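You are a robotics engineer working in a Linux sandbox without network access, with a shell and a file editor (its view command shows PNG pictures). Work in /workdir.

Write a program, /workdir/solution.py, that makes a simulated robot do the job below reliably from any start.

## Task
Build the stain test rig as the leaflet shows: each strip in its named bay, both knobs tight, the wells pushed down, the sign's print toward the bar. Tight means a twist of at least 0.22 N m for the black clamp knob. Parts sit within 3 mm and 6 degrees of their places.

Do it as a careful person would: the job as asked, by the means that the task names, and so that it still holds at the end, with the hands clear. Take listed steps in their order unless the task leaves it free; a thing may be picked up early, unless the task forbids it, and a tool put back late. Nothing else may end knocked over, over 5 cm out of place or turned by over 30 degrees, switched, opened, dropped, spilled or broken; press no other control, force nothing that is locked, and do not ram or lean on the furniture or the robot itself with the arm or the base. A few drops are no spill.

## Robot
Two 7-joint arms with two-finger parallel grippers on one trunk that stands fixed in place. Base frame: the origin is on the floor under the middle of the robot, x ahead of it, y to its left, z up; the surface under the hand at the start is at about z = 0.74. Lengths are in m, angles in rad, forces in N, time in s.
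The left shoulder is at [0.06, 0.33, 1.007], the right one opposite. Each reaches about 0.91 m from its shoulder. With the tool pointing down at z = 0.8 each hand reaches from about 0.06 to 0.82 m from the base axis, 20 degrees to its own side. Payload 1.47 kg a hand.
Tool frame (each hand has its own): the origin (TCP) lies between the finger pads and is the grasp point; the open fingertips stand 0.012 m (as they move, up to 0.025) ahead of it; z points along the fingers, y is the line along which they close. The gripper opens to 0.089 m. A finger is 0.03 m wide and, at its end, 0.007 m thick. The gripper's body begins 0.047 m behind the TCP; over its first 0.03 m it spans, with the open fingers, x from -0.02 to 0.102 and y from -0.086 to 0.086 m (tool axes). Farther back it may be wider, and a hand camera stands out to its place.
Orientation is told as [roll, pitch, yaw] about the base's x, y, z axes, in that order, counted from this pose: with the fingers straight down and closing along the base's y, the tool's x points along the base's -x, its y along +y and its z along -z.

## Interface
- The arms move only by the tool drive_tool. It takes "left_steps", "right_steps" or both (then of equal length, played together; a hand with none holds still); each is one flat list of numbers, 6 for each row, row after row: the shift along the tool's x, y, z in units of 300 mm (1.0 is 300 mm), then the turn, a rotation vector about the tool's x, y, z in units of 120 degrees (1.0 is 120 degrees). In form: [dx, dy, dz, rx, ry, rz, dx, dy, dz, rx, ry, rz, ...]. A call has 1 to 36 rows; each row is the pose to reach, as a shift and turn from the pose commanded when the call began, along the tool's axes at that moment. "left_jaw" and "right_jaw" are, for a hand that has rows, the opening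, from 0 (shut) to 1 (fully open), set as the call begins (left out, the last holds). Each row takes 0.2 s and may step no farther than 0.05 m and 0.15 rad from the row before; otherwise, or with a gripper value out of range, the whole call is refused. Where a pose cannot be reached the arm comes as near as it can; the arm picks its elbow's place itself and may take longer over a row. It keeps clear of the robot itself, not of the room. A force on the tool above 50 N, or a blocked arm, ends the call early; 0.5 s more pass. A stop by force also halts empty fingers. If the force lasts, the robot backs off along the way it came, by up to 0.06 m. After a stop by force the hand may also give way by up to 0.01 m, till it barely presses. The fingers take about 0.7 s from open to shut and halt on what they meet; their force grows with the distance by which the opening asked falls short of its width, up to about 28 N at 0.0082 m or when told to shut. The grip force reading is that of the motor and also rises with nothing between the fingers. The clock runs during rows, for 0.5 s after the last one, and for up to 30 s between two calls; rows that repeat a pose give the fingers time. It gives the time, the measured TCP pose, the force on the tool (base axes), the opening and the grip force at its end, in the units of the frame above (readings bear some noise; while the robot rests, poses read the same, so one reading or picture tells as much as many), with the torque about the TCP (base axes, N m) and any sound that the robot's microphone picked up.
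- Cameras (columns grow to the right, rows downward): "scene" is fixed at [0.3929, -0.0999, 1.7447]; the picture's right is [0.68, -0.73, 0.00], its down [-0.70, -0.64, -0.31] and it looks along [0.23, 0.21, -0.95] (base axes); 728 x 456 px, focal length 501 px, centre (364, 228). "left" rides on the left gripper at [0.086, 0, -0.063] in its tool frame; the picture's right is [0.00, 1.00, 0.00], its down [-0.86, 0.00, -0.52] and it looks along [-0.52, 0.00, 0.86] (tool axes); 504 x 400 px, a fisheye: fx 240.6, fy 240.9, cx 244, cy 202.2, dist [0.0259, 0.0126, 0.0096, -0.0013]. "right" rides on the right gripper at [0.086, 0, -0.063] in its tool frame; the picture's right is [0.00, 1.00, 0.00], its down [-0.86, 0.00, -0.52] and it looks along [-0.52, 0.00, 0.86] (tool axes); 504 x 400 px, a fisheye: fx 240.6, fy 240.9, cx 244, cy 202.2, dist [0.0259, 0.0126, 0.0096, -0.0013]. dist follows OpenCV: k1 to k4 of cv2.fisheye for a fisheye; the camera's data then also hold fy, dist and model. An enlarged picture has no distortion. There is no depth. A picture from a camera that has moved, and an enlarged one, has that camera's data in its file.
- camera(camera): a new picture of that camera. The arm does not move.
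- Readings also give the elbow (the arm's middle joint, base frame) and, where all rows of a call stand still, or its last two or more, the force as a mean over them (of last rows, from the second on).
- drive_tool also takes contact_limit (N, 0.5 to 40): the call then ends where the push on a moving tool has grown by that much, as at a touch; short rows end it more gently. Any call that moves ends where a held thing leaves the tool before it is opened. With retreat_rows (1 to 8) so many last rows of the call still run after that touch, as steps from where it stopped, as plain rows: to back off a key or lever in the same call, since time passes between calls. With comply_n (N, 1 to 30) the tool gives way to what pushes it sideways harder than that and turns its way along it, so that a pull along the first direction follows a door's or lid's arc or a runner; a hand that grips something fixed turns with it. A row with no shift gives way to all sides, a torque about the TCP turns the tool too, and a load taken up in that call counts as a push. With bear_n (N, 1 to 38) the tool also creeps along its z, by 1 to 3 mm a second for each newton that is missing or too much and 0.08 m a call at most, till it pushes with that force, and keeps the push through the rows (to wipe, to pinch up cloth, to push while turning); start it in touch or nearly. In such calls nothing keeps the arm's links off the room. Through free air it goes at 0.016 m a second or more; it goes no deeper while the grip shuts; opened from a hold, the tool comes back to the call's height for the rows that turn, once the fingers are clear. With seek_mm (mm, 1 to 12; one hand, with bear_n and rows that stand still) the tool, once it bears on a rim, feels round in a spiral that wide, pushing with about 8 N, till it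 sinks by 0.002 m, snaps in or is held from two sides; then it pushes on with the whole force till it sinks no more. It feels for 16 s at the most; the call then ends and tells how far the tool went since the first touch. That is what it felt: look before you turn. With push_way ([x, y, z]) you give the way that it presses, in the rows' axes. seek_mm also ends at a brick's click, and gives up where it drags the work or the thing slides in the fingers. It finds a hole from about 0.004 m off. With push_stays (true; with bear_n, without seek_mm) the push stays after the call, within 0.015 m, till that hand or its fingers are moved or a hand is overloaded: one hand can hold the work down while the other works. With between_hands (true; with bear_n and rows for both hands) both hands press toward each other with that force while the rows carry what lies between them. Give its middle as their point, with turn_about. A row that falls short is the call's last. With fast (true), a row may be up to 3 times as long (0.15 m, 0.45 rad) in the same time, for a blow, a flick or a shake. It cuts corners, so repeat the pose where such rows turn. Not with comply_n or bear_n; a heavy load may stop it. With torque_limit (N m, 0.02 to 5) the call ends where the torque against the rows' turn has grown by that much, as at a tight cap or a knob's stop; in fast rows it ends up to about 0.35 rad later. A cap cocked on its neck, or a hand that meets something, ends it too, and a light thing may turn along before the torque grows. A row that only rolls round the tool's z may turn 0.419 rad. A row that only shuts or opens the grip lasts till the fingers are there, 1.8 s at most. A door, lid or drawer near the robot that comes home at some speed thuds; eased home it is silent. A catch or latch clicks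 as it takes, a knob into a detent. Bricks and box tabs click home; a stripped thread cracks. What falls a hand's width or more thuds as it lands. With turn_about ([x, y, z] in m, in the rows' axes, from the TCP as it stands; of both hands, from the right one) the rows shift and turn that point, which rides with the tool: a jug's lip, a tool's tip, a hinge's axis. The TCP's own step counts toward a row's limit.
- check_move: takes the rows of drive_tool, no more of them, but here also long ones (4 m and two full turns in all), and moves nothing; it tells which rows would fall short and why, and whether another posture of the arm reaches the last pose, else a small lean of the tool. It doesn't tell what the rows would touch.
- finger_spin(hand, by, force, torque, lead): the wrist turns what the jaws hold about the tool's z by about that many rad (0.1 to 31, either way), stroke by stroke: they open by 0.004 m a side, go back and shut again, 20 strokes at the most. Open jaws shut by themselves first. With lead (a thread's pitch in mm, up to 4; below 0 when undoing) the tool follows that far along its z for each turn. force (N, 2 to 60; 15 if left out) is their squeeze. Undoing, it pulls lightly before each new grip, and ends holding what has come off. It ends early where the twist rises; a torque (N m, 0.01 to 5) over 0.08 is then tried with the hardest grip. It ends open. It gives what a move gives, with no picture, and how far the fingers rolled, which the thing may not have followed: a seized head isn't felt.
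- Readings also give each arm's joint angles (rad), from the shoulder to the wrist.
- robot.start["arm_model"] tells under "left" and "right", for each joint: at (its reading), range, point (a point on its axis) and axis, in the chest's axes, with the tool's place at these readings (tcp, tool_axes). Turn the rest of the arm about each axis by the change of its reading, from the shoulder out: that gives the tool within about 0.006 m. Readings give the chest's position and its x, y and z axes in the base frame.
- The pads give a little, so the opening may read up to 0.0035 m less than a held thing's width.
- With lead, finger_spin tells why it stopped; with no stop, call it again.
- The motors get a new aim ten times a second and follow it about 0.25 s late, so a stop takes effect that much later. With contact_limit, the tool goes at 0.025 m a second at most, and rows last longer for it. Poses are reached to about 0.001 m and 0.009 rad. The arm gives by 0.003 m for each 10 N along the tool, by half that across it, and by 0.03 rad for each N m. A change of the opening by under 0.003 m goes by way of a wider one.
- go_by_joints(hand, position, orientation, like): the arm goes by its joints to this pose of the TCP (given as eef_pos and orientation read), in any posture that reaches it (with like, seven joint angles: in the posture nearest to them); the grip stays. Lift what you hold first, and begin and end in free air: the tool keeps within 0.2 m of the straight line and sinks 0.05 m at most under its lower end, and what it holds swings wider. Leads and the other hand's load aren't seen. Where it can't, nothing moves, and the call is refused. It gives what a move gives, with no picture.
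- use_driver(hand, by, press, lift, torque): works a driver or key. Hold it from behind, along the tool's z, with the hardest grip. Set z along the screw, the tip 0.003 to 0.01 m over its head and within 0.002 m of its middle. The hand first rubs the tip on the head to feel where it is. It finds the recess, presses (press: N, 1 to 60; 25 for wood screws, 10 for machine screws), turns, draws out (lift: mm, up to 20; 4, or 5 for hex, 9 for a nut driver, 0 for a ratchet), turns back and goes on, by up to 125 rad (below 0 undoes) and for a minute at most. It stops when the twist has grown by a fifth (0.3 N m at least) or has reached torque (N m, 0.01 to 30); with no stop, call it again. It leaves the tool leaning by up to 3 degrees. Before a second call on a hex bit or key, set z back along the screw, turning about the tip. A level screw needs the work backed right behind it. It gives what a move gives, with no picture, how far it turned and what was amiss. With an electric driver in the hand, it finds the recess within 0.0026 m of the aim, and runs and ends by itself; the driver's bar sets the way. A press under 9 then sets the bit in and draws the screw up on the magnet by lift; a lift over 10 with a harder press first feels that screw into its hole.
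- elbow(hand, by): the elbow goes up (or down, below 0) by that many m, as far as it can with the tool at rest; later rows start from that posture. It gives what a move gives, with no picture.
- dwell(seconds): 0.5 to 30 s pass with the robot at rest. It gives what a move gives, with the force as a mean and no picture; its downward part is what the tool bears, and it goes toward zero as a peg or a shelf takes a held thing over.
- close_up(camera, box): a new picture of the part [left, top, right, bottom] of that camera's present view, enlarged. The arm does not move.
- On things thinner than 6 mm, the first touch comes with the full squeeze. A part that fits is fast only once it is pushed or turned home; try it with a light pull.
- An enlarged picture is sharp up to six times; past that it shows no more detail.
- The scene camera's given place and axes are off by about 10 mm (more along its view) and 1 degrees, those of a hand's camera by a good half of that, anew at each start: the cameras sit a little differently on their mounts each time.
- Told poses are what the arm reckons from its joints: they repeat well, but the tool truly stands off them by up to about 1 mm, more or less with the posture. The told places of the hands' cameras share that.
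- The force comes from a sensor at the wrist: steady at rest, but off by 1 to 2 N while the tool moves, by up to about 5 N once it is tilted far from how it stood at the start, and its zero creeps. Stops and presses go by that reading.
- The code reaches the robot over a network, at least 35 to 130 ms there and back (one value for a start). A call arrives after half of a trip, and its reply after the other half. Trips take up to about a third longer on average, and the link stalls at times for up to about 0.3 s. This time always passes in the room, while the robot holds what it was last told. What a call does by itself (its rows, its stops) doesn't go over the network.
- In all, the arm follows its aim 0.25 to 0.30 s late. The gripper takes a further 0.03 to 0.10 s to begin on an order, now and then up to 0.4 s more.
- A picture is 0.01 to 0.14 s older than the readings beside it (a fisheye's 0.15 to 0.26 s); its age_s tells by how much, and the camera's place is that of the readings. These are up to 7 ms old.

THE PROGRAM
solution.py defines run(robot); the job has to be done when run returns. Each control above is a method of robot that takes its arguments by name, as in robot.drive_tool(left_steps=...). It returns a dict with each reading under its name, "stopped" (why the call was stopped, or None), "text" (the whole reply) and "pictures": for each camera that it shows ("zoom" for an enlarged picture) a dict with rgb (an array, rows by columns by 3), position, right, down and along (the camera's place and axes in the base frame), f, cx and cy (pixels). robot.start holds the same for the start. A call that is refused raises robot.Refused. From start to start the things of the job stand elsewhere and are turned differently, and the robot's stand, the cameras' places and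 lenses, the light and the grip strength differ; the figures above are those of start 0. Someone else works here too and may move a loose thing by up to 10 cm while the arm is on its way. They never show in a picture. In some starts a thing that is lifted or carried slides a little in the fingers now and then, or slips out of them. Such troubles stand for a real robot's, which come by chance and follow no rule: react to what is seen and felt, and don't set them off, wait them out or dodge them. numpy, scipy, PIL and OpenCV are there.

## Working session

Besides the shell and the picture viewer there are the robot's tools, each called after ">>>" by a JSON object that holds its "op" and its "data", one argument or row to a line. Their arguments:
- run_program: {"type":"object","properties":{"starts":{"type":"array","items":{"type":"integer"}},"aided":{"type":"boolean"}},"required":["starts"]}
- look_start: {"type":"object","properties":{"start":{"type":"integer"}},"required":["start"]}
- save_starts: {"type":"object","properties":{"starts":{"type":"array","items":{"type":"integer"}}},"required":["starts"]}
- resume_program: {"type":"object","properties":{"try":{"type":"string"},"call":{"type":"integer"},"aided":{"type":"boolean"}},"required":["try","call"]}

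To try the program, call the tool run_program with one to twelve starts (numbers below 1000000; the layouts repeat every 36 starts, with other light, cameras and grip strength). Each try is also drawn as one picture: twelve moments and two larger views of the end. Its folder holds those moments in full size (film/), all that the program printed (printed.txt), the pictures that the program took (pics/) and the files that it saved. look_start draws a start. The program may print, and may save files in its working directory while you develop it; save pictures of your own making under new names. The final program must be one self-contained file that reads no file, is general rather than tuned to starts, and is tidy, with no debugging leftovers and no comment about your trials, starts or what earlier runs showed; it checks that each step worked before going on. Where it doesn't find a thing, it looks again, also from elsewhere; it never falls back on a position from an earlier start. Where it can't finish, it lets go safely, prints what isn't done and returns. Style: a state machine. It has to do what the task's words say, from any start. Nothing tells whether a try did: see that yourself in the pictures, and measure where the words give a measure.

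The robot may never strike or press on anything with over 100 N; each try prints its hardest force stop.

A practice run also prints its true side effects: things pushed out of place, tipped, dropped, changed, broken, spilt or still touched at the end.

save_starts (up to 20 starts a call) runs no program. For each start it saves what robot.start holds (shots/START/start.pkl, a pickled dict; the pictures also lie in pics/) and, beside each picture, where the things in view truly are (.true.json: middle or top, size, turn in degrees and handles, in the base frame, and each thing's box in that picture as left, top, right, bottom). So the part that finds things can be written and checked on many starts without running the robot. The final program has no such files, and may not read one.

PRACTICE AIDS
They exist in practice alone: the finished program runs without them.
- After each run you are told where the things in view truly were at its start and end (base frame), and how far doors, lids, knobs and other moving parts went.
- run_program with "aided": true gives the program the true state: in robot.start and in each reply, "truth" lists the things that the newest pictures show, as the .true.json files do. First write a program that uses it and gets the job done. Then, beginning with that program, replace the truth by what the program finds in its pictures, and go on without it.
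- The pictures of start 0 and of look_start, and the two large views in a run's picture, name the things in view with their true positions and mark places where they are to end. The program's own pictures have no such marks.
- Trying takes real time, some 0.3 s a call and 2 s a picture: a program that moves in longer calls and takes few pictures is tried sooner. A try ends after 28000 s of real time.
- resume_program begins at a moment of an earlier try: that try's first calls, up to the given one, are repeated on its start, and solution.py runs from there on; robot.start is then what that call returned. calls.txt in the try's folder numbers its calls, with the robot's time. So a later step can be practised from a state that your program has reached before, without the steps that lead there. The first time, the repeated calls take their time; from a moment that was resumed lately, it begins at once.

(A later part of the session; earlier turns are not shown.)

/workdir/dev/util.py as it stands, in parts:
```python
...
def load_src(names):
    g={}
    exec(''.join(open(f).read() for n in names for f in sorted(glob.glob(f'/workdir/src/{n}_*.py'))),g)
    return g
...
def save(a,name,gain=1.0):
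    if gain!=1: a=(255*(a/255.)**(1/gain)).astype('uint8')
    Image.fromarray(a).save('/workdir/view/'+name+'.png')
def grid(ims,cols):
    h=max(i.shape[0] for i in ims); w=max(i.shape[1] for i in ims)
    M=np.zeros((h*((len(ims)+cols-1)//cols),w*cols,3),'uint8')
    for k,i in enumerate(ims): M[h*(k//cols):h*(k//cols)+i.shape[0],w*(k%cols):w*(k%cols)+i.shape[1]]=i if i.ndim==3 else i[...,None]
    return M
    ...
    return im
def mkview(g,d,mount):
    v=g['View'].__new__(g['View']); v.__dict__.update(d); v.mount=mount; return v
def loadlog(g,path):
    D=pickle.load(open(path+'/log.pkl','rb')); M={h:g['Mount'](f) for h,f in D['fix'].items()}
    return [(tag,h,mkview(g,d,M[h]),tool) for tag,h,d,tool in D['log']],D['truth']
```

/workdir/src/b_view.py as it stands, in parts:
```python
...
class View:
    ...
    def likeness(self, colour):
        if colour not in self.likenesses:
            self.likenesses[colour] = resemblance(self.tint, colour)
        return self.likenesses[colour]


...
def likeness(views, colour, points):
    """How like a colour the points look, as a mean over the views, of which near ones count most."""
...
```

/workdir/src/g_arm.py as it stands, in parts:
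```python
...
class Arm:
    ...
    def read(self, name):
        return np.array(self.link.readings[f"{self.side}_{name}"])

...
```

```bash
cd /workdir; cat last.sh; ls runs | tail -30; ls runs/011_start0; ls shots | head -50 | tr '\n' ' '
```

```text
cat $(ls -d /workdir/runs/* | tail -1)/printed.txt
003_start1
004_start2
005_start2
006_start0
006_start1
006_start15
006_start3
007_start2
008_start2
009_start2
010_start2
011_start0
011_start1
011_start2
011_start3
calls.txt
film
film.png
log.pkl
pics
printed.txt
solution.py
trace.txt
0 1 10 11 12 13 14 15 16 17 18 19 2 20 21 22 23 24 25 26 27 28 29 3 30 31 32 33 34 35 4 5 6 7 8 9 
```

```bash
cd /workdir && cut -c1-210 runs/011_start3/trace.txt; tail -3 runs/011_start3/calls.txt | cut -c1-200
```

```text
SURVEY call 0 view 0 left [0.4563 0.0813 1.0444] 0.0889
    wall 0.48900000000000016 rig [ 0.4814 -0.0827] 174.7 clamp[ 0.718 -0.107  0.757]-94/0 sign[0.678 0.157 0.783]-95/0 plast[0.518 0.077 0.752]-83/0 pine [0.52  0.267 0.752]-68/0 compo[0.862 0.165 0.752]127/0 w
CHOOSE call 51 view 14 left [0.3939 0.0024 0.9055] 0.0889
    plan left  slants 0 0 open 66 cost 0.05 [0.5181 0.0771 0.7521] [ 0.5575 -0.0848  0.7675] cpu 0.2
APPROACH call 51 view 14 left [0.3939 0.0024 0.9055] 0.0889
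    fit approach plastic strip v [14] sup 0.77 seen 1.00 [ 0.3 -0.7 -1.5] [0.6 0.1 0.2]
GRASP call 55 view 15 left [0.5185 0.0776 0.8472] 0.0661
CARRY call 59 view 15 left [0.5169 0.0763 0.8056] 0.05
    fit line_up plastic strip v [15] sup 0.76 seen 0.82 [0.  1.4 2.3] [-0.3 -0.1 -0.1]
    fit line_up plastic strip v [15] sup 0.88 seen 0.81 [0.3 0.8 1.7] [-0.8  0.  -0.3]
    fit refit_rig rig v [15, 16] sup 0.87 seen 0.82 [ 0.5  0.  -0.3] [ 0.1  0.1 -0. ]
SEAT call 64 view 17 left [ 0.5572 -0.0846  0.8673] 0.05
    fit line_up plastic strip v [17] sup 0.88 seen 0.81 [-0.4 -0.  -0.1] [ 0.  0. -0.]
    fit line_up plastic strip v [17] sup 0.88 seen 0.81 [-0.4 -0.  -0.1] [ 0.  0. -0.]
    fit refit_rig rig v [17, 18] sup 0.79 seen 0.71 [-0.2  0.   0.2] [ 0.2  0.1 -0. ]
    call 70 drive_tool t 107.6 stopped in row 9 (left hand): the force on the tool changed by as much   [0.5572, -0.0844, 0.7858] [0.0, 0.2, 0.4] 0.05
CHECK call 71 view 19 left [ 0.5572 -0.0844  0.7858] 0.0584
    fit refit_rig rig v [19, 20] sup 0.83 seen 0.87 [-0.1 -0.1 -0.3] [ 0.1  0.1 -0. ]
    fit sits plastic strip v [19] sup 0.74 seen 1.00 [-0.3  0.3 -1.1] [-1.  -0.   0.1]
>> done: plastic strip in its bay
CHOOSE call 74 view 21 left [ 0.557  -0.0852  0.8559] 0.0584
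    plan left  slants 1 0 open 66 cost 0.01 [0.52   0.2671 0.7519] [ 0.4817 -0.0777  0.7675] cpu 0.0
APPROACH call 74 view 21 left [ 0.557  -0.0852  0.8559] 0.0584
    fit approach pine strip v [21] sup 0.87 seen 1.00 [-0.8  1.4  1.5] [ 0.5 -0.3  0.1]
GRASP call 78 view 22 left [0.52   0.2668 0.8461] 0.0665
    call 80 drive_tool t 120.8 stopped in row 16 (left hand): the force on the tool changed by as muc   [0.5209, 0.2678, 0.7777] [-0.2, 0.1, 0.5] 0.0665
>> pine strip in its bay, grasp: the fingers met something on their way down
RECOVER call 80 view 22 left [0.5209 0.2678 0.7777] 0.0665
SEARCH call 80 view 22 left [0.5209 0.2678 0.7777] 0.0665
    wall 0.48900000000000016 rig [ 0.4812 -0.0827] 174.7 clamp[ 0.718 -0.107  0.757]-94/0 compo[0.862 0.165 0.752]127/0 well[ 0.536 -0.292  0.758]-69/0 well[ 0.67  -0.43   0.759]178/0 well[ 0.571 -0.379  0.758]
CHOOSE call 91 view 25 left [0.5199 0.2672 0.93  ] 0.0889
    plan left  slants 1 0 open 66 cost 0.02 [0.5168 0.1931 0.7509] [ 0.4817 -0.0777  0.7675] cpu 0.2
APPROACH call 91 view 25 left [0.5199 0.2672 0.93  ] 0.0889
    fit approach pine strip v [25] sup 0.77 seen 1.00 [ 0.5 -1.5 -0.2] [0.2 0.5 0. ]
GRASP call 95 view 26 left [0.5165 0.1928 0.8452] 0.0661
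CARRY call 99 view 26 left [0.5152 0.1919 0.8063] 0.05
    fit line_up pine strip v [26] sup 0.93 seen 0.81 [0.2 0.9 1.5] [-0.8  0.3 -0.1]
    fit line_up pine strip v [26] sup 0.93 seen 0.81 [0.2 1.  1.5] [-0.8  0.3 -0.1]
    fit refit_rig rig v [26, 27] sup 0.85 seen 0.70 [ 0.  -0.1  0. ] [ 0.1  0.2 -0. ]
SEAT call 104 view 28 left [ 0.4817 -0.0782  0.8663] 0.05
    fit line_up pine strip v [28] sup 0.93 seen 0.82 [-0.6 -0.  -0.2] [-0.   0.2 -0. ]
    fit line_up pine strip v [28] sup 0.93 seen 0.82 [-0.6 -0.  -0.2] [-0.   0.2 -0. ]
    fit refit_rig rig v [28, 29] sup 0.75 seen 0.65 [-0.2 -0.3  0.3] [ 0.1  0.2 -0. ]
    call 110 drive_tool t 167.3 stopped in row 8 (left hand): the force on the tool changed by as much   [0.4818, -0.0763, 0.7854] [-0.1, 0.1, -0.2] 0.05
CHECK call 111 view 30 left [ 0.4817 -0.0759  0.7855] 0.0581
    fit refit_rig rig v [30, 31] sup 0.84 seen 0.77 [-0.3  0.5  0.1] [0.  0.1 0.1]
    fit sits pine strip v [30] sup 0.97 seen 0.86 [-0.7  1.7  1.3] [0.6 0.2 0.2]
>> done: pine strip in its bay
CHOOSE call 114 view 32 left [ 0.4821 -0.076   0.8556] 0.0581
    plan left relay slants 34 33 open 66 cost 4.07 [0.8623 0.1647 0.7521] [0.627  0.286  0.7525] cpu 1.1
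APPROACH call 114 view 32 left [ 0.4821 -0.076   0.8556] 0.0581
    fit approach composite strip v [32] sup 0.87 seen 1.00 [-0.5 -1.   0.1] [-0.8  0.1 -0. ]
GRASP call 120 view 33 left [0.8556 0.1666 0.8565] 0.0661
SET_DOWN call 124 view 33 left [0.8561 0.1668 0.8176] 0.0514
    call 130 drive_tool t 202.8 stopped in row 12 (left hand): the force on the tool changed by as muc   [0.6314, 0.2808, 0.7816] [-0.4, -0.3, -0.1] 0.0514
SEARCH call 132 view 33 left [0.628  0.2808 0.8519] 0.0595
    wall 0.48900000000000016 rig [ 0.4817 -0.0829] 174.7 clamp[ 0.718 -0.107  0.757]-94/0 well[ 0.536 -0.292  0.758]-69/0 well[ 0.67  -0.43   0.759]178/0 well[ 0.571 -0.379  0.758]-70/0 knob[ 0.45  -0.26   0.75
CHOOSE call 143 view 36 left [0.6268 0.2864 0.9297] 0.0889
    plan left  slants 0 0 open 66 cost 0.05 [0.6307 0.2838 0.7513] [ 0.4065 -0.0709  0.7675] cpu 0.1
APPROACH call 143 view 36 left [0.6268 0.2864 0.9297] 0.0889
    fit approach composite strip v [36] sup 0.74 seen 1.00 [-0.2  1.1 -0.7] [-0.2  0.1 -0.1]
GRASP call 147 view 37 left [0.6301 0.284  0.846 ] 0.0655
CARRY call 151 view 37 left [0.6301 0.2836 0.8061] 0.05
    fit line_up composite strip v [37] sup 0.82 seen 0.86 [ 0.5 -1.7  2. ] [0.4 0.  0.1]
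    fit line_up composite strip v [37] sup 0.82 seen 0.86 [ 0.5 -1.7  2. ] [0.4 0.  0.1]
    fit refit_rig rig v [37, 38] sup 0.84 seen 0.64 [ 0.4 -0.3  0.5] [-0.1  0.2  0. ]
SEAT call 156 view 39 left [ 0.406  -0.0711  0.8665] 0.05
    fit line_up composite strip v [39] sup 0.83 seen 0.82 [-0.1  0.1  0.2] [-0. -0.  0.]
    fit line_up composite strip v [39] sup 0.83 seen 0.82 [-0.1  0.1  0.2] [-0. -0.  0.]
    fit refit_rig rig v [39, 40] sup 0.74 seen 0.47 [ 0.2 -0.2  0.7] [-0.1  0.2  0. ]
    call 162 drive_tool t 249.9 stopped in row 8 (left hand): the force on the tool changed by as much   [0.4061, -0.0691, 0.7851] [-0.2, 0.4, 0.0] 0.05
CHECK call 163 view 41 left [ 0.4061 -0.0691  0.7851] 0.0584
    fit refit_rig rig v [41, 42] sup 0.86 seen 0.67 [-0.2 -0.3  0.2] [-0.1  0.2 -0.1]
    fit sits composite strip v [41] sup 1.00 seen 1.00 [-0.5  0.4  0.6] [ 0.7 -0.   0.1]
>> done: composite strip in its bay
CHOOSE call 166 view 43 left [ 0.4058 -0.0685  0.8551] 0.0584
    plan right  slants 0 0 open 62 cost 0.21 [ 0.718  -0.1074  0.7569] [ 0.4819 -0.077   0.785 ] cpu 0.1
APPROACH call 166 view 43 left [ 0.4058 -0.0685  0.8551] 0.0584
    fit approach clamp bar v [43] sup 0.98 seen 0.88 [ 0.2 -0.2  0.8] [-0.  0. -0.]
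GRASP call 174 view 44 right [ 0.7179 -0.1077  0.8533] 0.0619
CARRY call 178 view 44 right [ 0.7174 -0.1081  0.815 ] 0.0458
    fit line_up clamp bar v [44] sup 0.97 seen 0.77 [-0.3  0.4 -0.2] [-0.  -0.1  0.1]
    fit line_up clamp bar v [44] sup 0.97 seen 0.77 [-0.3  0.4 -0.2] [-0.  -0.1  0.1]
    fit refit_rig rig v [44, 45] sup 0.99 seen 0.19 [2.6 0.8 0.1] [ 0.   0.  -0.1]
SEAT call 183 view 46 right [ 0.4821 -0.0771  0.8617] 0.0458
    fit line_up clamp bar v [46] sup 0.97 seen 0.77 [ 0.2 -0.1  0.2] [ 0. -0.  0.]
    fit line_up clamp bar v [46] sup 0.97 seen 0.77 [ 0.2 -0.1  0.2] [ 0. -0.  0.]
    fit refit_rig rig v [46, 47] sup 0.95 seen 0.21 [ 0.  -0.1  0.2] [-0.   0.1 -0. ]
    call 189 drive_tool t 286.4 stopped in row 16 (right hand): the force on the tool changed by as mu   [0.4788, -0.0774, 0.8107] [-0.4, 0.6, -2.4] 0.0458
SEAT call 190 view 48 right [ 0.4786 -0.0776  0.8447] 0.0458
    fit line_up clamp bar v [48] sup 0.99 seen 0.78 [-0.1 -0.  -0.3] [ 0.  -0.9  0. ]
    fit line_up clamp bar v [48] sup 0.99 seen 0.78 [-0.1 -0.  -0.3] [ 0.  -0.9  0. ]
    fit refit_rig rig v [48, 49] sup 0.96 seen 0.22 [-0.1 -0.   0.2] [-0.  0. -0.]
    call 196 drive_tool t 296.8 stopped in row 19 (right hand): the force on the tool changed by as mu   [0.4786, -0.0769, 0.8077] [-0.2, 0.6, -2.5] 0.0458
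CHECK call 197 view 50 right [ 0.4787 -0.0769  0.8076] 0.0536
    fit refit_rig rig v [50, 51] sup 0.86 seen 0.46 [-0.  -0.1  0.3] [ 0.  -0.1 -0.1]
    fit sits clamp bar v [50] sup 0.96 seen 0.86 [-0.3  0.   0.2] [0. 0. 0.]
>> done: clamp bar on the studs
CHOOSE call 200 view 52 right [ 0.4792 -0.0766  0.8778] 0.0536
    plan right  slants 0 0 open 51 cost -0.01 [ 0.4497 -0.2599  0.751 ] [ 0.6187 -0.0908  0.801 ] cpu 0.4
APPROACH call 200 view 52 right [ 0.4792 -0.0766  0.8778] 0.0536
    fit approach knob v [52] sup 0.93 seen 1.00 [-0.3 -0.1  0.8] [ 0.1  0.  -8.6]
GRASP call 204 view 53 right [ 0.4499 -0.2598  0.8459] 0.0508
CARRY call 208 view 53 right [ 0.4497 -0.2603  0.8074] 0.0347
    fit line_up knob v [53] sup 1.00 seen 0.73 [ 0.2 -0.4  0.1] [-0.  -0.4 -0. ]
    fit line_up knob v [53] sup 1.00 seen 0.73 [ 0.2 -0.4  0.1] [-0.  -0.4 -0. ]
    fit refit_rig rig v [53, 54] sup 0.67 seen 0.40 [-0.1  0.2  0.5] [-0.  -0.1  0.1]
SEAT call 213 view 55 right [ 0.6189 -0.0909  0.8653] 0.0347
    fit line_up knob v [55] sup 0.99 seen 0.73 [0.2 0.2 0.1] [ 0.  -0.1 -0. ]
    fit line_up knob v [55] sup 0.99 seen 0.73 [0.2 0.3 0.1] [ 0.  -0.1 -0. ]
    fit refit_rig rig v [55, 56] sup 0.61 seen 0.34 [0.  0.4 0.6] [-0.1 -0.  -0. ]
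    call 219 drive_tool t 327.8 stopped in row 9 (right hand): the force on the tool changed by as muc   [0.6191, -0.0911, 0.8289] [0.0, 0.9, 0.4] 0.0347
TIGHTEN call 220 view 57 right [ 0.6191 -0.0911  0.8289] 0.043
    call 224 finger_spin t 396.8 None  19.897 [0.6196, -0.0907, 0.8259] [0.3, 0.5, -0.3] 0.0522
    call 225 finger_spin t 458.1 None  15.708 [0.6188, -0.0909, 0.8247] [-0.3, 0.6, -0.4] 0.0522
    call 226 finger_spin t 492.1 the twist at the wrist rose to the torque asked for  2.304 [0.6196, -0.0909, 0.8246] [-0.5, 0.3, -0.5] 0.0532
    call 227 finger_spin t 505.8 the twist at the wrist rose to the torque asked for  0.349 [0.6196, -0.0912, 0.8247] [-0.3, 0.5, -0.2] 0.0542
CHECK call 227 view 57 right [ 0.6196 -0.0912  0.8247] 0.0542
    fit refit_rig rig v [57, 58] sup 0.87 seen 0.40 [ 0.5 -0.3 -0.1] [ 0.1 -0.  -0.3]
    fit sits knob v [57] sup 0.78 seen 1.00 [-0.9  0.2  0.9] [ 0.  -0.1 -2.3]
>> done: knob 1 tight
CHOOSE call 230 view 59 right [ 0.6193 -0.0911  0.8953] 0.0542
    plan right  slants 0 0 open 51 cost -0.01 [ 0.4393 -0.4762  0.7514] [ 0.3397 -0.0634  0.801 ] cpu 0.1
APPROACH call 230 view 59 right [ 0.6193 -0.0911  0.8953] 0.0542
    fit approach knob v [59] sup 0.92 seen 1.00 [0.2 0.  0.6] [-0.2 -0.1 -1.4]
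GRASP call 234 view 60 right [ 0.4386 -0.476   0.8457] 0.0511
CARRY call 238 view 60 right [ 0.4393 -0.476   0.8073] 0.0347
    fit line_up knob v [60] sup 0.77 seen 0.73 [ 0.5  0.  -0.3] [-0.1  0.2  0. ]
    fit line_up knob v [60] sup 0.77 seen 0.73 [ 0.5  0.  -0.3] [-0.1  0.2  0. ]
    fit refit_rig rig v [60, 61] sup 0.85 seen 0.28 [-0.8 -0.1  0.8] [-0.1 -0.   0. ]
SEAT call 243 view 62 right [ 0.3396 -0.0632  0.8658] 0.0347
    fit line_up knob v [62] sup 0.64 seen 0.73 [0.  0.1 0.1] [-0.1  0.1  0. ]
    fit line_up knob v [62] sup 0.64 seen 0.73 [0.  0.1 0.1] [-0.1  0.1  0. ]
    fit refit_rig rig v [62, 63] sup 0.79 seen 0.25 [-0.1  0.3  0.2] [-0.  0. -0.]
    call 249 drive_tool t 534.7 stopped in row 8 (right hand): the force on the tool changed by as muc   [0.3405, -0.0638, 0.8288] [-0.6, 0.5, 0.2] 0.0347
TIGHTEN call 250 view 64 right [ 0.3405 -0.0639  0.8288] 0.043
    call 254 finger_spin t 602.5 None  17.453 [0.3407, -0.064, 0.8262] [-0.6, 0.2, -0.4] 0.0522
    call 255 finger_spin t 663.9 None  15.708 [0.3404, -0.0634, 0.822] [-0.8, 0.3, -0.3] 0.0522
    call 256 finger_spin t 699.3 the twist at the wrist rose to the torque asked for  4.939 [0.3401, -0.0638, 0.8212] [-0.5, 0.4, -0.2] 0.0525
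    call 257 finger_spin t 710.9 the twist at the wrist rose to the torque asked for  0.0 [0.3396, -0.0643, 0.8212] [-0.8, 0.1, -0.5] 0.0525
CHECK call 257 view 64 right [ 0.3396 -0.0643  0.8212] 0.0525
    fit refit_rig rig v [64, 65] sup 0.93 seen 0.31 [ 0.4  0.3 -0.2] [-0.   0.   0.1]
    fit sits knob v [64] sup 0.87 seen 1.00 [ 0.1 -0.2  0.8] [ 0.1 -0.1 -0.1]
>> done: knob 2 tight
CHOOSE call 260 view 66 right [ 0.3388 -0.0639  0.891 ] 0.0525
    plan right  slants 0 0 open 46 cost -0.01 [ 0.5355 -0.292   0.758 ] [ 0.555  -0.0855  0.798 ] cpu 0.1
APPROACH call 260 view 66 right [ 0.3388 -0.0639  0.891 ] 0.0525
    fit approach well v [66] sup 0.94 seen 0.87 [-0.3 -0.3  0.4] [-0.   0.1  6.5]
GRASP call 264 view 67 right [ 0.5358 -0.2918  0.857 ] 0.0465
CARRY call 268 view 67 right [ 0.536  -0.2922  0.8183] 0.0301
    fit line_up well v [67] sup 0.90 seen 0.75 [0.6 0.2 0.1] [-0.1 -0.  -0. ]
    fit line_up well v [67] sup 0.90 seen 0.75 [0.6 0.2 0.1] [-0.1 -0.  -0. ]
    fit refit_rig rig v [67, 68] sup 0.82 seen 0.38 [ 0.7  0.4 -0. ] [-0.1 -0.   0.1]
    fit line_up clamp bar v [67, 68] sup 0.97 seen 0.85 [-0.4 -0.5  0.3] [0.1 0.  0. ]
SEAT call 273 view 69 right [ 0.555  -0.0856  0.8769] 0.0301
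    fit line_up well v [69] sup 0.86 seen 0.68 [-0.2  0.2 -0.5] [ 0.2 -0.  -0. ]
    fit line_up well v [69] sup 0.98 seen 0.69 [-0.1  1.3 -1.2] [ 0.9 -0.  -0. ]
    fit refit_rig rig v [69, 70] sup 0.62 seen 0.32 [-0.3 -0.1 -0.2] [-0.1 -0.   0. ]
    fit line_up clamp bar v [69, 70] sup 0.98 seen 0.73 [-0.2 -0.4  0.3] [ 0.  0. -0.]
    call 279 drive_tool t 739.6 stopped in row 7 (right hand): the force on the tool changed by as muc   [0.5558, -0.085, 0.8298] [-1.0, 0.2, -0.6] 0.0301
SEAT call 280 view 71 right [ 0.5549 -0.0844  0.8446] 0.0301
    fit line_up well v [71] sup 0.98 seen 0.69 [-0.1 -0.2  0.1] [-0.1  0.  -0. ]
    fit line_up well v [71] sup 0.98 seen 0.69 [-0.1 -0.2  0.1] [-0.1  0.  -0. ]
    fit refit_rig rig v [71, 72] sup 0.60 seen 0.32 [-0.1  0.1 -0.3] [-0.1 -0.  -0. ]
    fit line_up clamp bar v [71, 72] sup 0.98 seen 0.73 [-0.2 -0.4  0.3] [ 0.1  0.  -0. ]
    call 286 drive_tool t 747.5 stopped in row 11 (right hand): the force on the tool changed by as mu   [0.5558, -0.0849, 0.8221] [-0.7, 0.3, -0.2] 0.0301
    call 287 drive_tool t 749.6 stopped in row 7 (right hand): the force on the tool changed by as muc   [0.556, -0.0849, 0.8221] [-1.1, 0.3, -0.1] 0.0301
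CHECK call 288 view 73 right [ 0.556  -0.0849  0.8221] 0.0381
    fit refit_rig rig v [73, 74] sup 0.81 seen 0.42 [ 0.2 -0.1  0.2] [0. 0. 0.]
    fit sits well v [73] sup 0.98 seen 0.68 [-0.9 -1.   0.2] [-0.2 -0.1 -0.2]
>> done: well down on the plastic strip
CHOOSE call 291 view 75 right [ 0.556  -0.0856  0.8925] 0.0381
    plan right  slants 0 0 open 46 cost -0.01 [ 0.5711 -0.3787  0.7577] [ 0.4788 -0.0783  0.798 ] cpu 0.5
APPROACH call 291 view 75 right [ 0.556  -0.0856  0.8925] 0.0381
    fit approach well v [75] sup 0.92 seen 0.87 [ 0.1 -0.4  0.6] [ 0.1  0.1 -1.6]
GRASP call 295 view 76 right [ 0.571  -0.3794  0.8564] 0.0458
CARRY call 299 view 76 right [ 0.572  -0.3788  0.8182] 0.0301
    fit line_up well v [76] sup 0.85 seen 0.68 [-0.1  0.7  0.6] [ 0.3 -0.1 -0. ]
    fit line_up well v [76] sup 1.00 seen 0.68 [-0.   1.7 -0. ] [ 0.9 -0.  -0. ]
    fit refit_rig rig v [76, 77] sup 0.83 seen 0.40 [ 0.1 -0.3  0.2] [-0.1 -0.  -0.1]
    fit line_up clamp bar v [76, 77] sup 0.90 seen 0.52 [-0.1 -0.  -0.2] [ 0.1 -0.   0.1]
SEAT call 304 view 78 right [ 0.4784 -0.078   0.8775] 0.0301
    fit line_up well v [78] sup 0.88 seen 0.68 [-0.  -0.6  0.5] [-0.5 -0.1 -0. ]
    fit line_up well v [78] sup 0.90 seen 0.68 [ 0.  -0.5  0.3] [-0.4 -0.1 -0. ]
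    fit refit_rig rig v [78, 79] sup 0.79 seen 0.37 [-0.2  0.1  0. ] [-0.1 -0.  -0. ]
    fit line_up clamp bar v [78, 79] sup 0.76 seen 0.37 [-0.5 -0.3  0.6] [ 0.  -0.   0.2]
    call 310 drive_tool t 778.9 stopped in row 7 (right hand): the force on the tool changed by as muc   [0.4805, -0.0769, 0.8301] [-0.9, 0.2, -0.4] 0.0301
SEAT call 311 view 80 right [ 0.4809 -0.0769  0.8445] 0.0301
    fit line_up well v [80] sup 0.86 seen 0.68 [-0.2 -0.6 -0.2] [-0.3  0.1 -0. ]
    fit line_up well v [80] sup 0.88 seen 0.68 [-0.2 -0.2 -0.4] [-0. -0. -0.]
    fit refit_rig rig v [80, 81] sup 0.79 seen 0.37 [-0. -0.  0.] [-0.1 -0.   0. ]
    fit line_up clamp bar v [80, 81] sup 0.77 seen 0.36 [-0.5 -0.3  0.6] [0.  0.  0.2]
    call 317 drive_tool t 786.0 stopped in row 7 (right hand): the force on the tool changed by as muc   [0.4803, -0.0768, 0.8298] [-1.3, 0.1, -0.3] 0.0301
SEAT call 318 view 82 right [ 0.4805 -0.0768  0.8451] 0.0301
    fit line_up well v [82] sup 0.86 seen 0.68 [ 0.1 -0.1  0.4] [-0.2  0.1 -0. ]
    fit line_up well v [82] sup 0.88 seen 0.68 [0.1 0.1 0.3] [-0.  0. -0.]
    fit refit_rig rig v [82, 83] sup 0.79 seen 0.37 [0.  0.1 0.1] [-0.1 -0.  -0. ]
    fit line_up clamp bar v [82, 83] sup 0.77 seen 0.36 [-0.5 -0.3  0.6] [0.  0.  0.2]
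    call 324 drive_tool t 794.0 stopped in row 11 (right hand): the force on the tool changed by as mu   [0.4803, -0.077, 0.8222] [-1.2, 0.3, 0.0] 0.0301
    call 325 drive_tool t 795.8 stopped in row 6 (right hand): the force on the tool changed by as muc   [0.4807, -0.0769, 0.8222] [-1.1, 0.2, 0.1] 0.0301
CHECK call 326 view 84 right [ 0.4807 -0.0769  0.8222] 0.0381
    fit refit_rig rig v [84, 85] sup 0.85 seen 0.43 [ 0.1 -0.2  0.8] [ 0.  -0.1  0.1]
    fit sits well v [84] sup 0.99 seen 0.68 [-0.9 -0.9 -0. ] [0.  0.2 0.1]
>> done: well down on the pine strip
CHOOSE call 329 view 86 right [ 0.4803 -0.0767  0.8923] 0.0381
    plan right  slants 0 0 open 46 cost 0.04 [ 0.6701 -0.4297  0.7586] [ 0.4032 -0.0706  0.798 ] cpu 0.7
APPROACH call 329 view 86 right [ 0.4803 -0.0767  0.8923] 0.0381
    fit approach well v [86] sup 0.90 seen 0.87 [-0.2  0.1 -0.1] [0.1 0.1 2.3]
GRASP call 333 view 87 right [ 0.6701 -0.4291  0.8577] 0.0458
CARRY call 337 view 87 right [ 0.6703 -0.4296  0.8188] 0.029
    fit line_up well v [87] sup 0.86 seen 0.63 [ 0.2 -0.4 -0.2] [-0.1 -0.1 -0. ]
    fit line_up well v [87] sup 0.86 seen 0.64 [ 0.2 -0.5 -0.2] [-0.2 -0.  -0. ]
    fit refit_rig rig v [87, 88] sup 0.86 seen 0.38 [-0.4  0.2 -0.1] [-0. -0. -0.]
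    fit line_up clamp bar v [87, 88] sup 0.82 seen 0.54 [-0.1 -0.3  0.6] [ 0.1 -0.   0.2]
SEAT call 342 view 89 right [ 0.4034 -0.0706  0.8766] 0.029
    fit line_up well v [89] sup 0.99 seen 0.64 [-0.1 -0.6 -0.3] [-0.5 -0.  -0. ]
    fit line_up well v [89] sup 0.99 seen 0.64 [-0.1 -0.9 -0.6] [-0.7 -0.  -0. ]
    fit refit_rig rig v [89, 90] sup 0.84 seen 0.36 [-0.1 -0.1  0.2] [-0. -0. -0.]
    fit line_up clamp bar v [89, 90] sup 0.84 seen 0.42 [-0.  -0.3  0.5] [ 0.  -0.1  0.1]
    call 348 drive_tool t 824.6 stopped in row 7 (right hand): the force on the tool changed by as muc   [0.4042, -0.0705, 0.8305] [-0.9, 0.1, -0.5] 0.029
SEAT call 349 view 91 right [ 0.4046 -0.0702  0.8448] 0.029
    fit line_up well v [91] sup 0.99 seen 0.64 [ 0.1 -0.3 -0.1] [-0.  0. -0.]
    fit line_up well v [91] sup 0.99 seen 0.64 [ 0.1 -0.4 -0.2] [-0.1  0.  -0. ]
    fit refit_rig rig v [91, 92] sup 0.84 seen 0.36 [ 0.1 -0.   0. ] [-0.1 -0.   0. ]
    fit line_up clamp bar v [91, 92] sup 0.83 seen 0.42 [-0.1 -0.3  0.5] [ 0.  -0.1  0.1]
    call 355 drive_tool t 831.8 stopped in row 6 (right hand): the force on the tool changed by as muc   [0.4044, -0.0704, 0.8304] [-1.1, 0.2, 0.0] 0.029
SEAT call 356 view 93 right [ 0.4048 -0.0697  0.8457] 0.029
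    fit line_up well v [93] sup 0.91 seen 0.64 [0.1 0.4 0.2] [ 0.3 -0.  -0. ]
    fit line_up well v [93] sup 0.94 seen 0.64 [0.  0.2 0.1] [ 0.2  0.  -0. ]
    fit refit_rig rig v [93, 94] sup 0.84 seen 0.36 [ 0.  -0.   0.1] [-0. -0. -0.]
    fit line_up clamp bar v [93, 94] sup 0.82 seen 0.42 [-0.  -0.3  0.5] [ 0.  -0.   0.1]
    call 362 drive_tool t 839.5 stopped in row 10 (right hand): the force on the tool changed by as mu   [0.4037, -0.07, 0.8222] [-0.8, 0.3, -0.1] 0.029
    call 363 drive_tool t 841.3 stopped in row 6 (right hand): the force on the tool changed by as muc   [0.4038, -0.0699, 0.822] [-0.8, 0.4, -0.1] 0.029
CHECK call 364 view 95 right [ 0.4039 -0.0699  0.822 ] 0.0371
    fit refit_rig rig v [95, 96] sup 0.85 seen 0.39 [ 0.2 -0.1 -0.1] [-0. -0. -0.]
    fit sits well v [95] sup 0.98 seen 0.68 [-0.3 -0.8  0.7] [0.1 0.1 0. ]
>> done: well down on the composite strip
CHOOSE call 367 view 97 right [ 0.4034 -0.0702  0.8919] 0.0371
    plan left  slants 1 0 open 19 cost 0.24 [0.6782 0.1562 0.7817] [ 0.4719 -0.1506  0.785 ] cpu 0.1
APPROACH call 367 view 97 right [ 0.4034 -0.0702  0.8919] 0.0371
    fit approach sign v [97] sup 0.82 seen 1.00 [-0.   0.1  0.1] [ 2.  -1.  -0.6]
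GRASP call 373 view 98 left [0.6776 0.1566 0.882 ] 0.0584
CARRY call 380 view 98 left [0.6764 0.1565 0.842 ] 0.0028
    fit line_up sign v [98] sup 0.99 seen 0.46 [-0.7  0.5 -0.3] [-0.3  1.9 -0.1]
    fit line_up sign v [98] sup 0.99 seen 0.46 [ 0.8  0.4 -3.9] [-0.1  3.6 -0.1]
    fit refit_rig rig v [98, 99] sup 0.84 seen 0.39 [-1.9  0.1  0.3] [ 0.  -0.1  0.4]
SEAT call 385 view 100 left [ 0.471  -0.1505  0.8893] 0.0028
    fit line_up sign v [100] sup 0.99 seen 0.46 [-0.1  0.2  0.2] [0.  0.1 0.1]
    fit line_up sign v [100] sup 0.99 seen 0.46 [-0.5  0.2  1.1] [-0.  -0.2  0.1]
    fit refit_rig rig v [100, 101] sup 0.76 seen 0.28 [0.3 0.1 0.4] [-0.  -0.  -0.1]
    call 391 drive_tool t 885.1 stopped in row 11 (left hand): the force on the tool changed by as muc   [0.4737, -0.1508, 0.8086] [-0.6, 0.0, 0.2] 0.0028
    call 392 drive_tool t 887.2 stopped in row 7 (left hand): the force on the tool changed by as much   [0.4736, -0.151, 0.8086] [-0.5, -0.2, -0.1] 0.0028
CHECK call 393 view 102 left [ 0.4736 -0.151   0.8086] 0.0109
    fit refit_rig rig v [102, 103] sup 0.71 seen 0.43 [-0.6  0.3  0.2] [0.1 0.  0.1]
    fit sits sign v [102] sup 1.00 seen 0.63 [-0.2  0.5 -1.5] [-0.2 -0.1 -0. ]
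>> done: sign in its slot, print toward the bar
CHOOSE call 398 view 104 left [ 0.4735 -0.1509  0.8848] 0.0109
INSPECT call 398 view 104 left [ 0.4735 -0.1509  0.8848] 0.0109
    fit refit_rig rig v [104, 105, 106] sup 0.76 seen 0.47 [-0.2 -0.1  0.3] [ 0.  0. -0.]
    fit sits plastic strip v [104, 105, 106] sup 0.69 seen 0.69 [-0.5 -0.1 -1.5] [0.2 0.6 0.3]
    fit sits pine strip v [104, 105, 106] sup 0.69 seen 0.73 [-0.5  0.9 -1.7] [-0.1 -0.2  0.4]
    fit sits composite strip v [104, 105, 106] sup 0.85 seen 0.65 [-0.6 -1.  -1.2] [-1.7  0.7 -0.1]
    fit sits clamp bar v [104, 105, 106] sup 0.82 seen 0.69 [-0.2 -0.2 -0.8] [-0.  0.  0.]
    fit sits knob v [104, 105, 106] sup 0.85 seen 1.00 [-0.1 -0.3 -1. ] [-0.8 -0.2 -2.5]
    fit sits knob v [104, 105, 106] sup 0.83 seen 1.00 [ 0.5 -0.4 -1.3] [-0.4 -0.2 -0.9]
    fit sits well v [104, 105, 106] sup 0.92 seen 0.68 [-0.6 -0.5 -0.5] [ 1.2  0.1 -0.2]
    fit sits well v [104, 105, 106] sup 0.93 seen 0.67 [-0.7 -0.7 -0.8] [ 0.5  1.3 -0. ]
    fit sits well v [104, 105, 106] sup 0.92 seen 0.68 [ 0.1 -0.8 -0.6] [0.2 0.1 0.1]
    fit sits sign v [104, 105, 106] sup 0.98 seen 0.64 [ 0.2  0.8 -1.2] [ 0.6 -0.1 -0.1]
FINISH call 408 view 107 left [ 0.4802 -0.0834  0.9349] 0.0889
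RECOVER call 408 view 107 left [ 0.4802 -0.0834  0.9349] 0.0889
>> The rig is built.
409 911.0 s go_by_joints
410 912.4 s go_by_joints
411 913.5 s drive_tool
```

View /workdir/runs/011_start3/film.png

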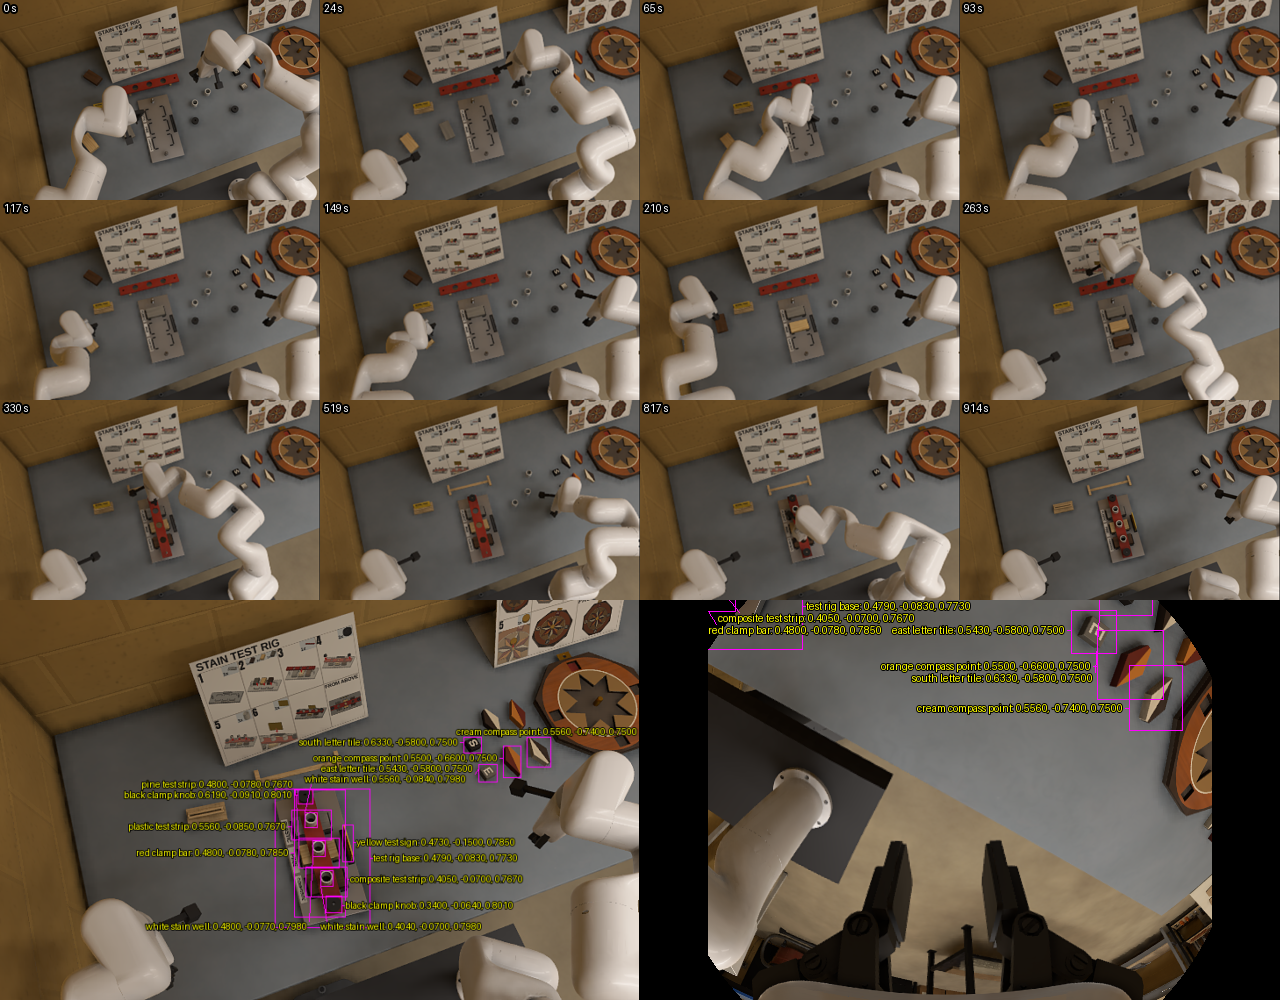

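```bash
cd /workdir && cut -c1-200 runs/011_start0/trace.txt | head -24; echo ------; grep -n -A12 "^TIGHTEN" runs/011_start1/trace.txt | cut -c1-220 | head -40; echo -----; grep -n -B3 -A3 "left the tool" runs/011_start2/trace.txt | cut -c1-220
```

```text
SURVEY call 0 view 0 left [0.4237 0.3252 1.068 ] 0.0887
    wall 0.6900000000000004 rig [0.5633 0.1259] -80.0 clamp[0.725 0.108 0.757]-94/0 sign[0.689 0.382 0.784]-79/0 plast[0.516 0.452 0.752]-165/0 pine [0.594 0.493 0.753]2/0 compo[0.808 0.342 0.752]-102
CHOOSE call 48 view 14 left [0.4514 0.1709 0.9053] 0.0887
    plan left  slants 0 0 open 66 cost 0.04 [0.5159 0.4523 0.7522] [0.5452 0.1998 0.7675] cpu 0.1
APPROACH call 48 view 14 left [0.4514 0.1709 0.9053] 0.0887
    fit approach plastic strip v [14] sup 0.87 seen 1.00 [ 0.7 -2.4  1.3] [-0.2 -0.  -0.4]
GRASP call 52 view 15 left [0.5158 0.4523 0.8466] 0.066
CARRY call 56 view 15 left [0.5144 0.4543 0.8088] 0.05
    call 58 go_by_joints t 95.9 stopped (left hand): the held thing left the tool; the commanded pose    [0.5451, 0.1992, 0.867] [0.1, 0.2, 0.2] 0.0
>> plastic strip in its bay, carry: stopped (left hand): the held thing left the tool; the commanded pose is now the measured one
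RECOVER call 58 view 15 left [0.5451 0.1992 0.867 ] 0.0
SEARCH call 59 view 15 left [0.5451 0.1994 0.8671] 0.0082
    fit refit_rig rig v [15, 16, 17] sup 0.85 seen 1.00 [ 0.2 -0.4 -0.3] [-0.1 -0.1  0. ]
    wall 0.6900000000000004 rig [0.563  0.1256] -80.0 clamp[0.725 0.108 0.757]-94/0 sign[0.689 0.382 0.784]-79/0 pine [0.594 0.493 0.753]2/0 compo[0.808 0.342 0.752]-102/0 well[ 0.585 -0.117  0.758]40
CHOOSE call 69 view 18 left [0.5456 0.1993 0.9301] 0.0884
>> plastic strip in its bay, choose: no plastic strip is in sight
RECOVER call 69 view 18 left [0.5456 0.1993 0.9301] 0.0884
SURVEY call 69 view 18 left [0.5456 0.1993 0.9301] 0.0884
    wall 0.6900000000000004 rig [0.5631 0.1264] -79.6 clamp[0.725 0.107 0.757]85/0 sign[0.689 0.381 0.782]-80/0 pine [0.594 0.493 0.752]2/0 compo[0.809 0.341 0.752]77/0 well[ 0.482 -0.247  0.759]-168/
CHOOSE call 89 view 24 right [ 0.4595 -0.4501  0.9698] 0.0887
>> plastic strip in its bay, choose: no plastic strip is in sight
RECOVER call 89 view 24 right [ 0.4595 -0.4501  0.9698] 0.0887
SURVEY call 89 view 24 right [ 0.4595 -0.4501  0.9698] 0.0887
    wall 0.6900000000000004 rig [0.5624 0.1259] -79.6 clamp[0.725 0.109 0.757]-94/0 sign[0.688 0.381 0.782]100/0 pine [0.594 0.494 0.753]3/0 compo[0.807 0.342 0.753]-102/0 well[ 0.695 -0.11   0.758]71
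------
89:TIGHTEN call 160 view 47 left [0.5988 0.183  0.8289] 0.0432
90-    call 164 finger_spin t 299.9 None  18.675 [0.5981, 0.1827, 0.8265] [-0.1, -0.8, 0.2] 0.052
91-    call 165 finger_spin t 362.9 None  15.708 [0.5978, 0.1829, 0.8247] [0.0, -0.6, 0.0] 0.052
92-    call 166 finger_spin t 397.5 the twist at the wrist rose to the torque asked for  3.578 [0.5978, 0.1831, 0.8249] [-0.2, -0.8, -0.2] 0.052
93-    call 167 finger_spin t 414.0 None  1.501 [0.5985, 0.182, 0.825] [-0.1, -0.9, -0.1] 0.0524
94->> knob 1 tight, tighten: the knob has not stayed tight
95-RECOVER call 167 view 47 left [0.5985 0.182  0.825 ] 0.0524
96-SEARCH call 167 view 47 left [0.5985 0.182  0.825 ] 0.0524
97-    fit refit_rig rig v [47, 48, 49] sup 0.80 seen 0.48 [-0.1 -0.1 -0.3] [-0.1  0.   0. ]
98-    wall 0.6390000000000002 rig [0.6037 0.0426] -89.9 sign[0.772 0.306 0.783]86/0 well[ 0.558 -0.2    0.758]-158/0 well[ 0.62  -0.297  0.759]-4/0 well[ 0.671 -0.343  0.759]-29/0 knob[ 0.342 -0.126  0.751]99/0 knob[0.6
99-CHOOSE call 178 view 50 left [0.5987 0.1827 0.9304] 0.0884
100-    plan left  slants 0 0 open 51 cost 0.00 [ 0.3421 -0.1256  0.7512] [0.5984 0.1826 0.801 ] cpu 0.8
101-APPROACH call 178 view 50 left [0.5987 0.1827 0.9304] 0.0884
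-----
23-APPROACH call 73 view 21 left [ 0.5138 -0.0102  0.856 ] 0.058
24-    fit approach pine strip v [21] sup 0.87 seen 1.00 [-0.3  0.1  1.5] [ 0.  -0.5  0.2]
25-GRASP call 77 view 22 left [0.6107 0.344  0.8464] 0.0659
26:    call 81 drive_tool t 121.5 stopped in row 7 (left hand): the held thing left the tool; the comman   [0.6106, 0.3443, 0.8087] [0.0, 0.0, 0.1] 0.0
27:>> pine strip in its bay, grasp: stopped in row 7 (left hand): the held thing left the tool; the commanded pose is now the measured one
28-RECOVER call 81 view 22 left [0.6106 0.3443 0.8087] 0.0
29-SEARCH call 82 view 22 left [0.6105 0.3443 0.8087] 0.008
30-    wall 0.48900000000000016 rig [ 0.5178 -0.0866] -91.8 clamp[ 0.742 -0.119  0.757]-84/0 sign[0.777 0.181 0.783]-69/0 well[ 0.754 -0.387  0.759]63/0 well[ 0.7   -0.434  0.759]4/0 well[ 0.514 -0.379  0.759]-86/0 knob[
--
56-    fit line_up composite strip v [33] sup 0.75 seen 0.89 [ 1.2  0.2 -0.4] [-0.6 -0.1  0.1]
57-    fit refit_rig rig v [33, 34] sup 0.86 seen 0.63 [-0.1  0.2  0.4] [-0.2  0.1  0. ]
58-SEAT call 131 view 35 left [ 0.5107 -0.1625  0.8672] 0.05
59:    call 133 drive_tool t 199.0 stopped in row 17 (left hand): the held thing left the tool; the comma   [0.5108, -0.1617, 0.8064] [0.1, -0.2, 0.1] 0.0
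60:>> composite strip in its bay, seat: stopped in row 17 (left hand): the held thing left the tool; the commanded pose is now the measured one
61-RECOVER call 133 view 35 left [ 0.5108 -0.1617  0.8064] 0.0
62-SEARCH call 134 view 35 left [ 0.5107 -0.1617  0.8064] 0.008
63-    fit refit_rig rig v [35, 36, 37] sup 0.73 seen 0.77 [-2.2  0.4  0.2] [-0.   0.2  0.3]
```

View /workdir/runs/011_start0/film.png

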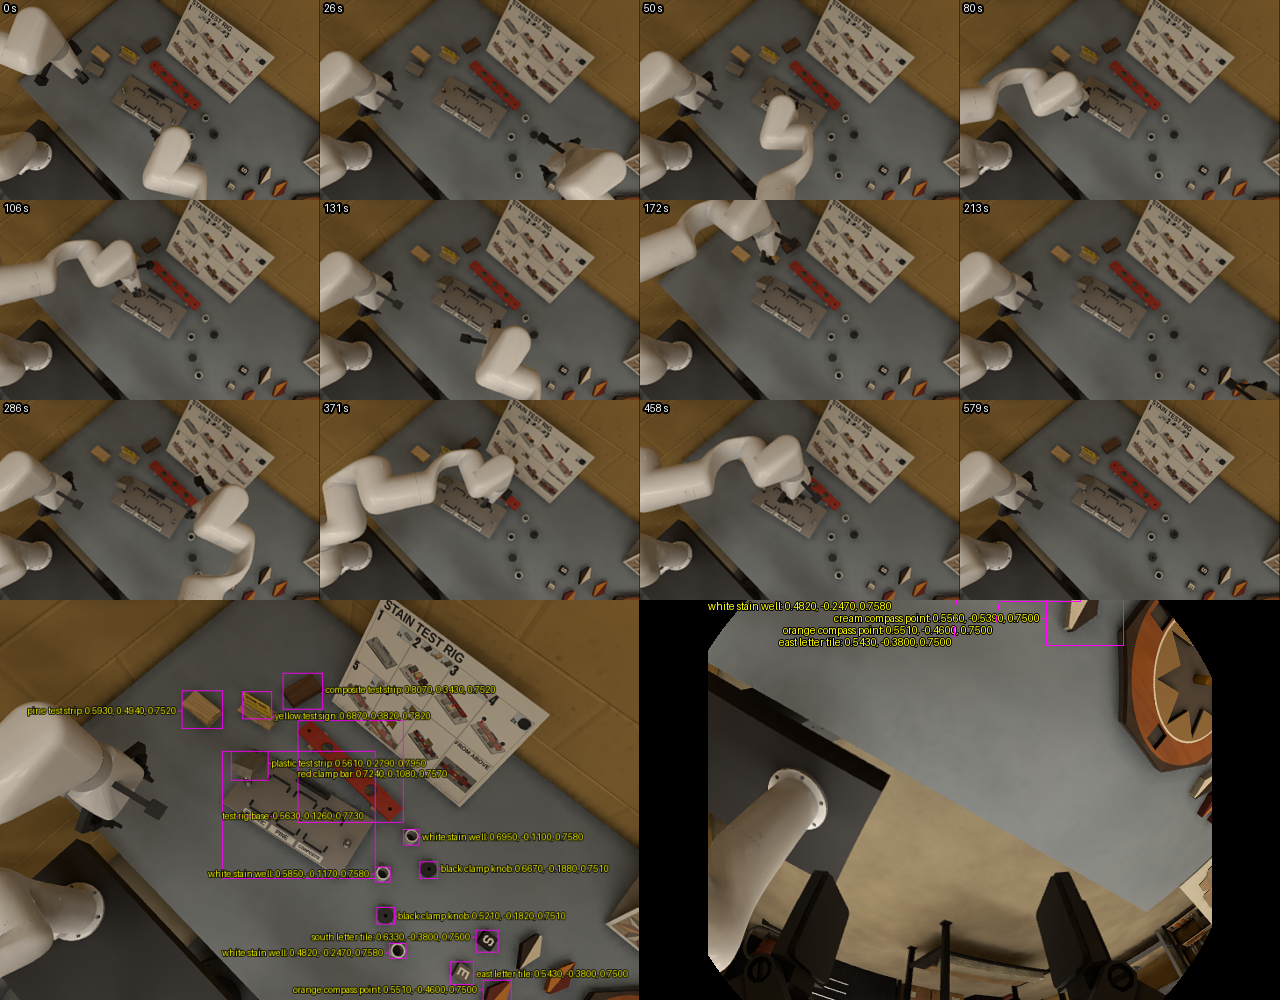

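```bash
cd /workdir && python - <<'E'
import re
s=open('dev/util.py').read()
i=s.index('def mkview')
s=s[:i]+'''def mkview(g,d,mount):
    v=g['View'].__new__(g['View']); v.__dict__.update({k:x for k,x in d.items() if k not in('tint','clear')}); v.mount=mount; v.likenesses={}
    if v.rgb.ndim<3: v.rgb=cv2.imdecode(v.rgb,cv2.IMREAD_UNCHANGED)
    return v
def loadlog(g,path):
    D=pickle.load(open(path+'/log.pkl','rb')); M={h:g['Mount'](f) for h,f in D['fix'].items()}
    return [(tag,h,mkview(g,d,M[h]),tool) for tag,h,d,tool in D['log']],D['truth']
def loadrun(g,path):
    D=pickle.load(open(path+'/log.pkl','rb')); M={h:g['Mount'](f) for h,f in D['fix'].items()}
    D['views']=[mkview(g,d,M[h]) for tag,h,d,tool in D['log']]; return D
'''
open('dev/util.py','w').write(s)
E
cat > dev/v1.py <<'E'
from util import *
g=load_src('abcdef'); D=loadrun(g,'runs/011_start0'); V=D['views']
ims=[]
for n in (15,16,17): ims.append((255*(V[n].rgb/255.)**(1/1.4)).astype('uint8'))
for n in (15,16,17): ims.append((V[n].likeness(g['STRIPS']['plastic'].colour)*255).astype('uint8'))
for n in (15,16,17):
    t=V[n].tint; ims.append(np.clip(np.stack([128+600*t[...,0],128+600*t[...,1],128+1500*(t[...,1]-t[...,0])],-1),0,255).astype('uint8'))
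save(grid(ims,3),'a1')
E
python dev/v1.py; sed -n 55,60p runs/011_start0/calls.txt; ls -la --time-style=full-iso runs/011_start3/ runs/011_start3/pics | head -16
```

```text
55 89.4 s drive_tool
56 91.4 s drive_tool
57 93.2 s drive_tool
58 95.9 s go_by_joints
59 97.4 s drive_tool
60 100.1 s go_by_joints
runs/011_start3/:
total 33472
drwxr-xr-x  4 agent agent     4096 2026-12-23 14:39:47.807807683 +0000 .
drwxr-xr-x 17 agent agent     4096 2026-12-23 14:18:05.695745434 +0000 ..
-rw-r--r--  1 agent agent     9074 1970-01-01 00:00:00.000000000 +0000 calls.txt
drwxr-xr-x  2 agent agent     4096 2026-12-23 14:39:47.763807681 +0000 film
-rw-r--r--  1 agent agent  1465810 1970-01-01 00:00:00.000000000 +0000 film.png
-rw-r--r--  1 agent agent 32653378 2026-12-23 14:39:09.331805844 +0000 log.pkl
drwxr-xr-x  2 agent agent    12288 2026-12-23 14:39:01.120512460 +0000 pics
-rw-r--r--  1 agent agent      406 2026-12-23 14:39:09.303805842 +0000 printed.txt
-rw-r--r--  1 agent agent    79736 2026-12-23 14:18:04.505979551 +0000 solution.py
-rw-r--r--  1 agent agent    23261 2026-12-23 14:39:09.355805845 +0000 trace.txt

runs/011_start3/pics:
total 30024
drwxr-xr-x 2 agent agent  12288 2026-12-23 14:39:01.120512460 +0000 .
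```

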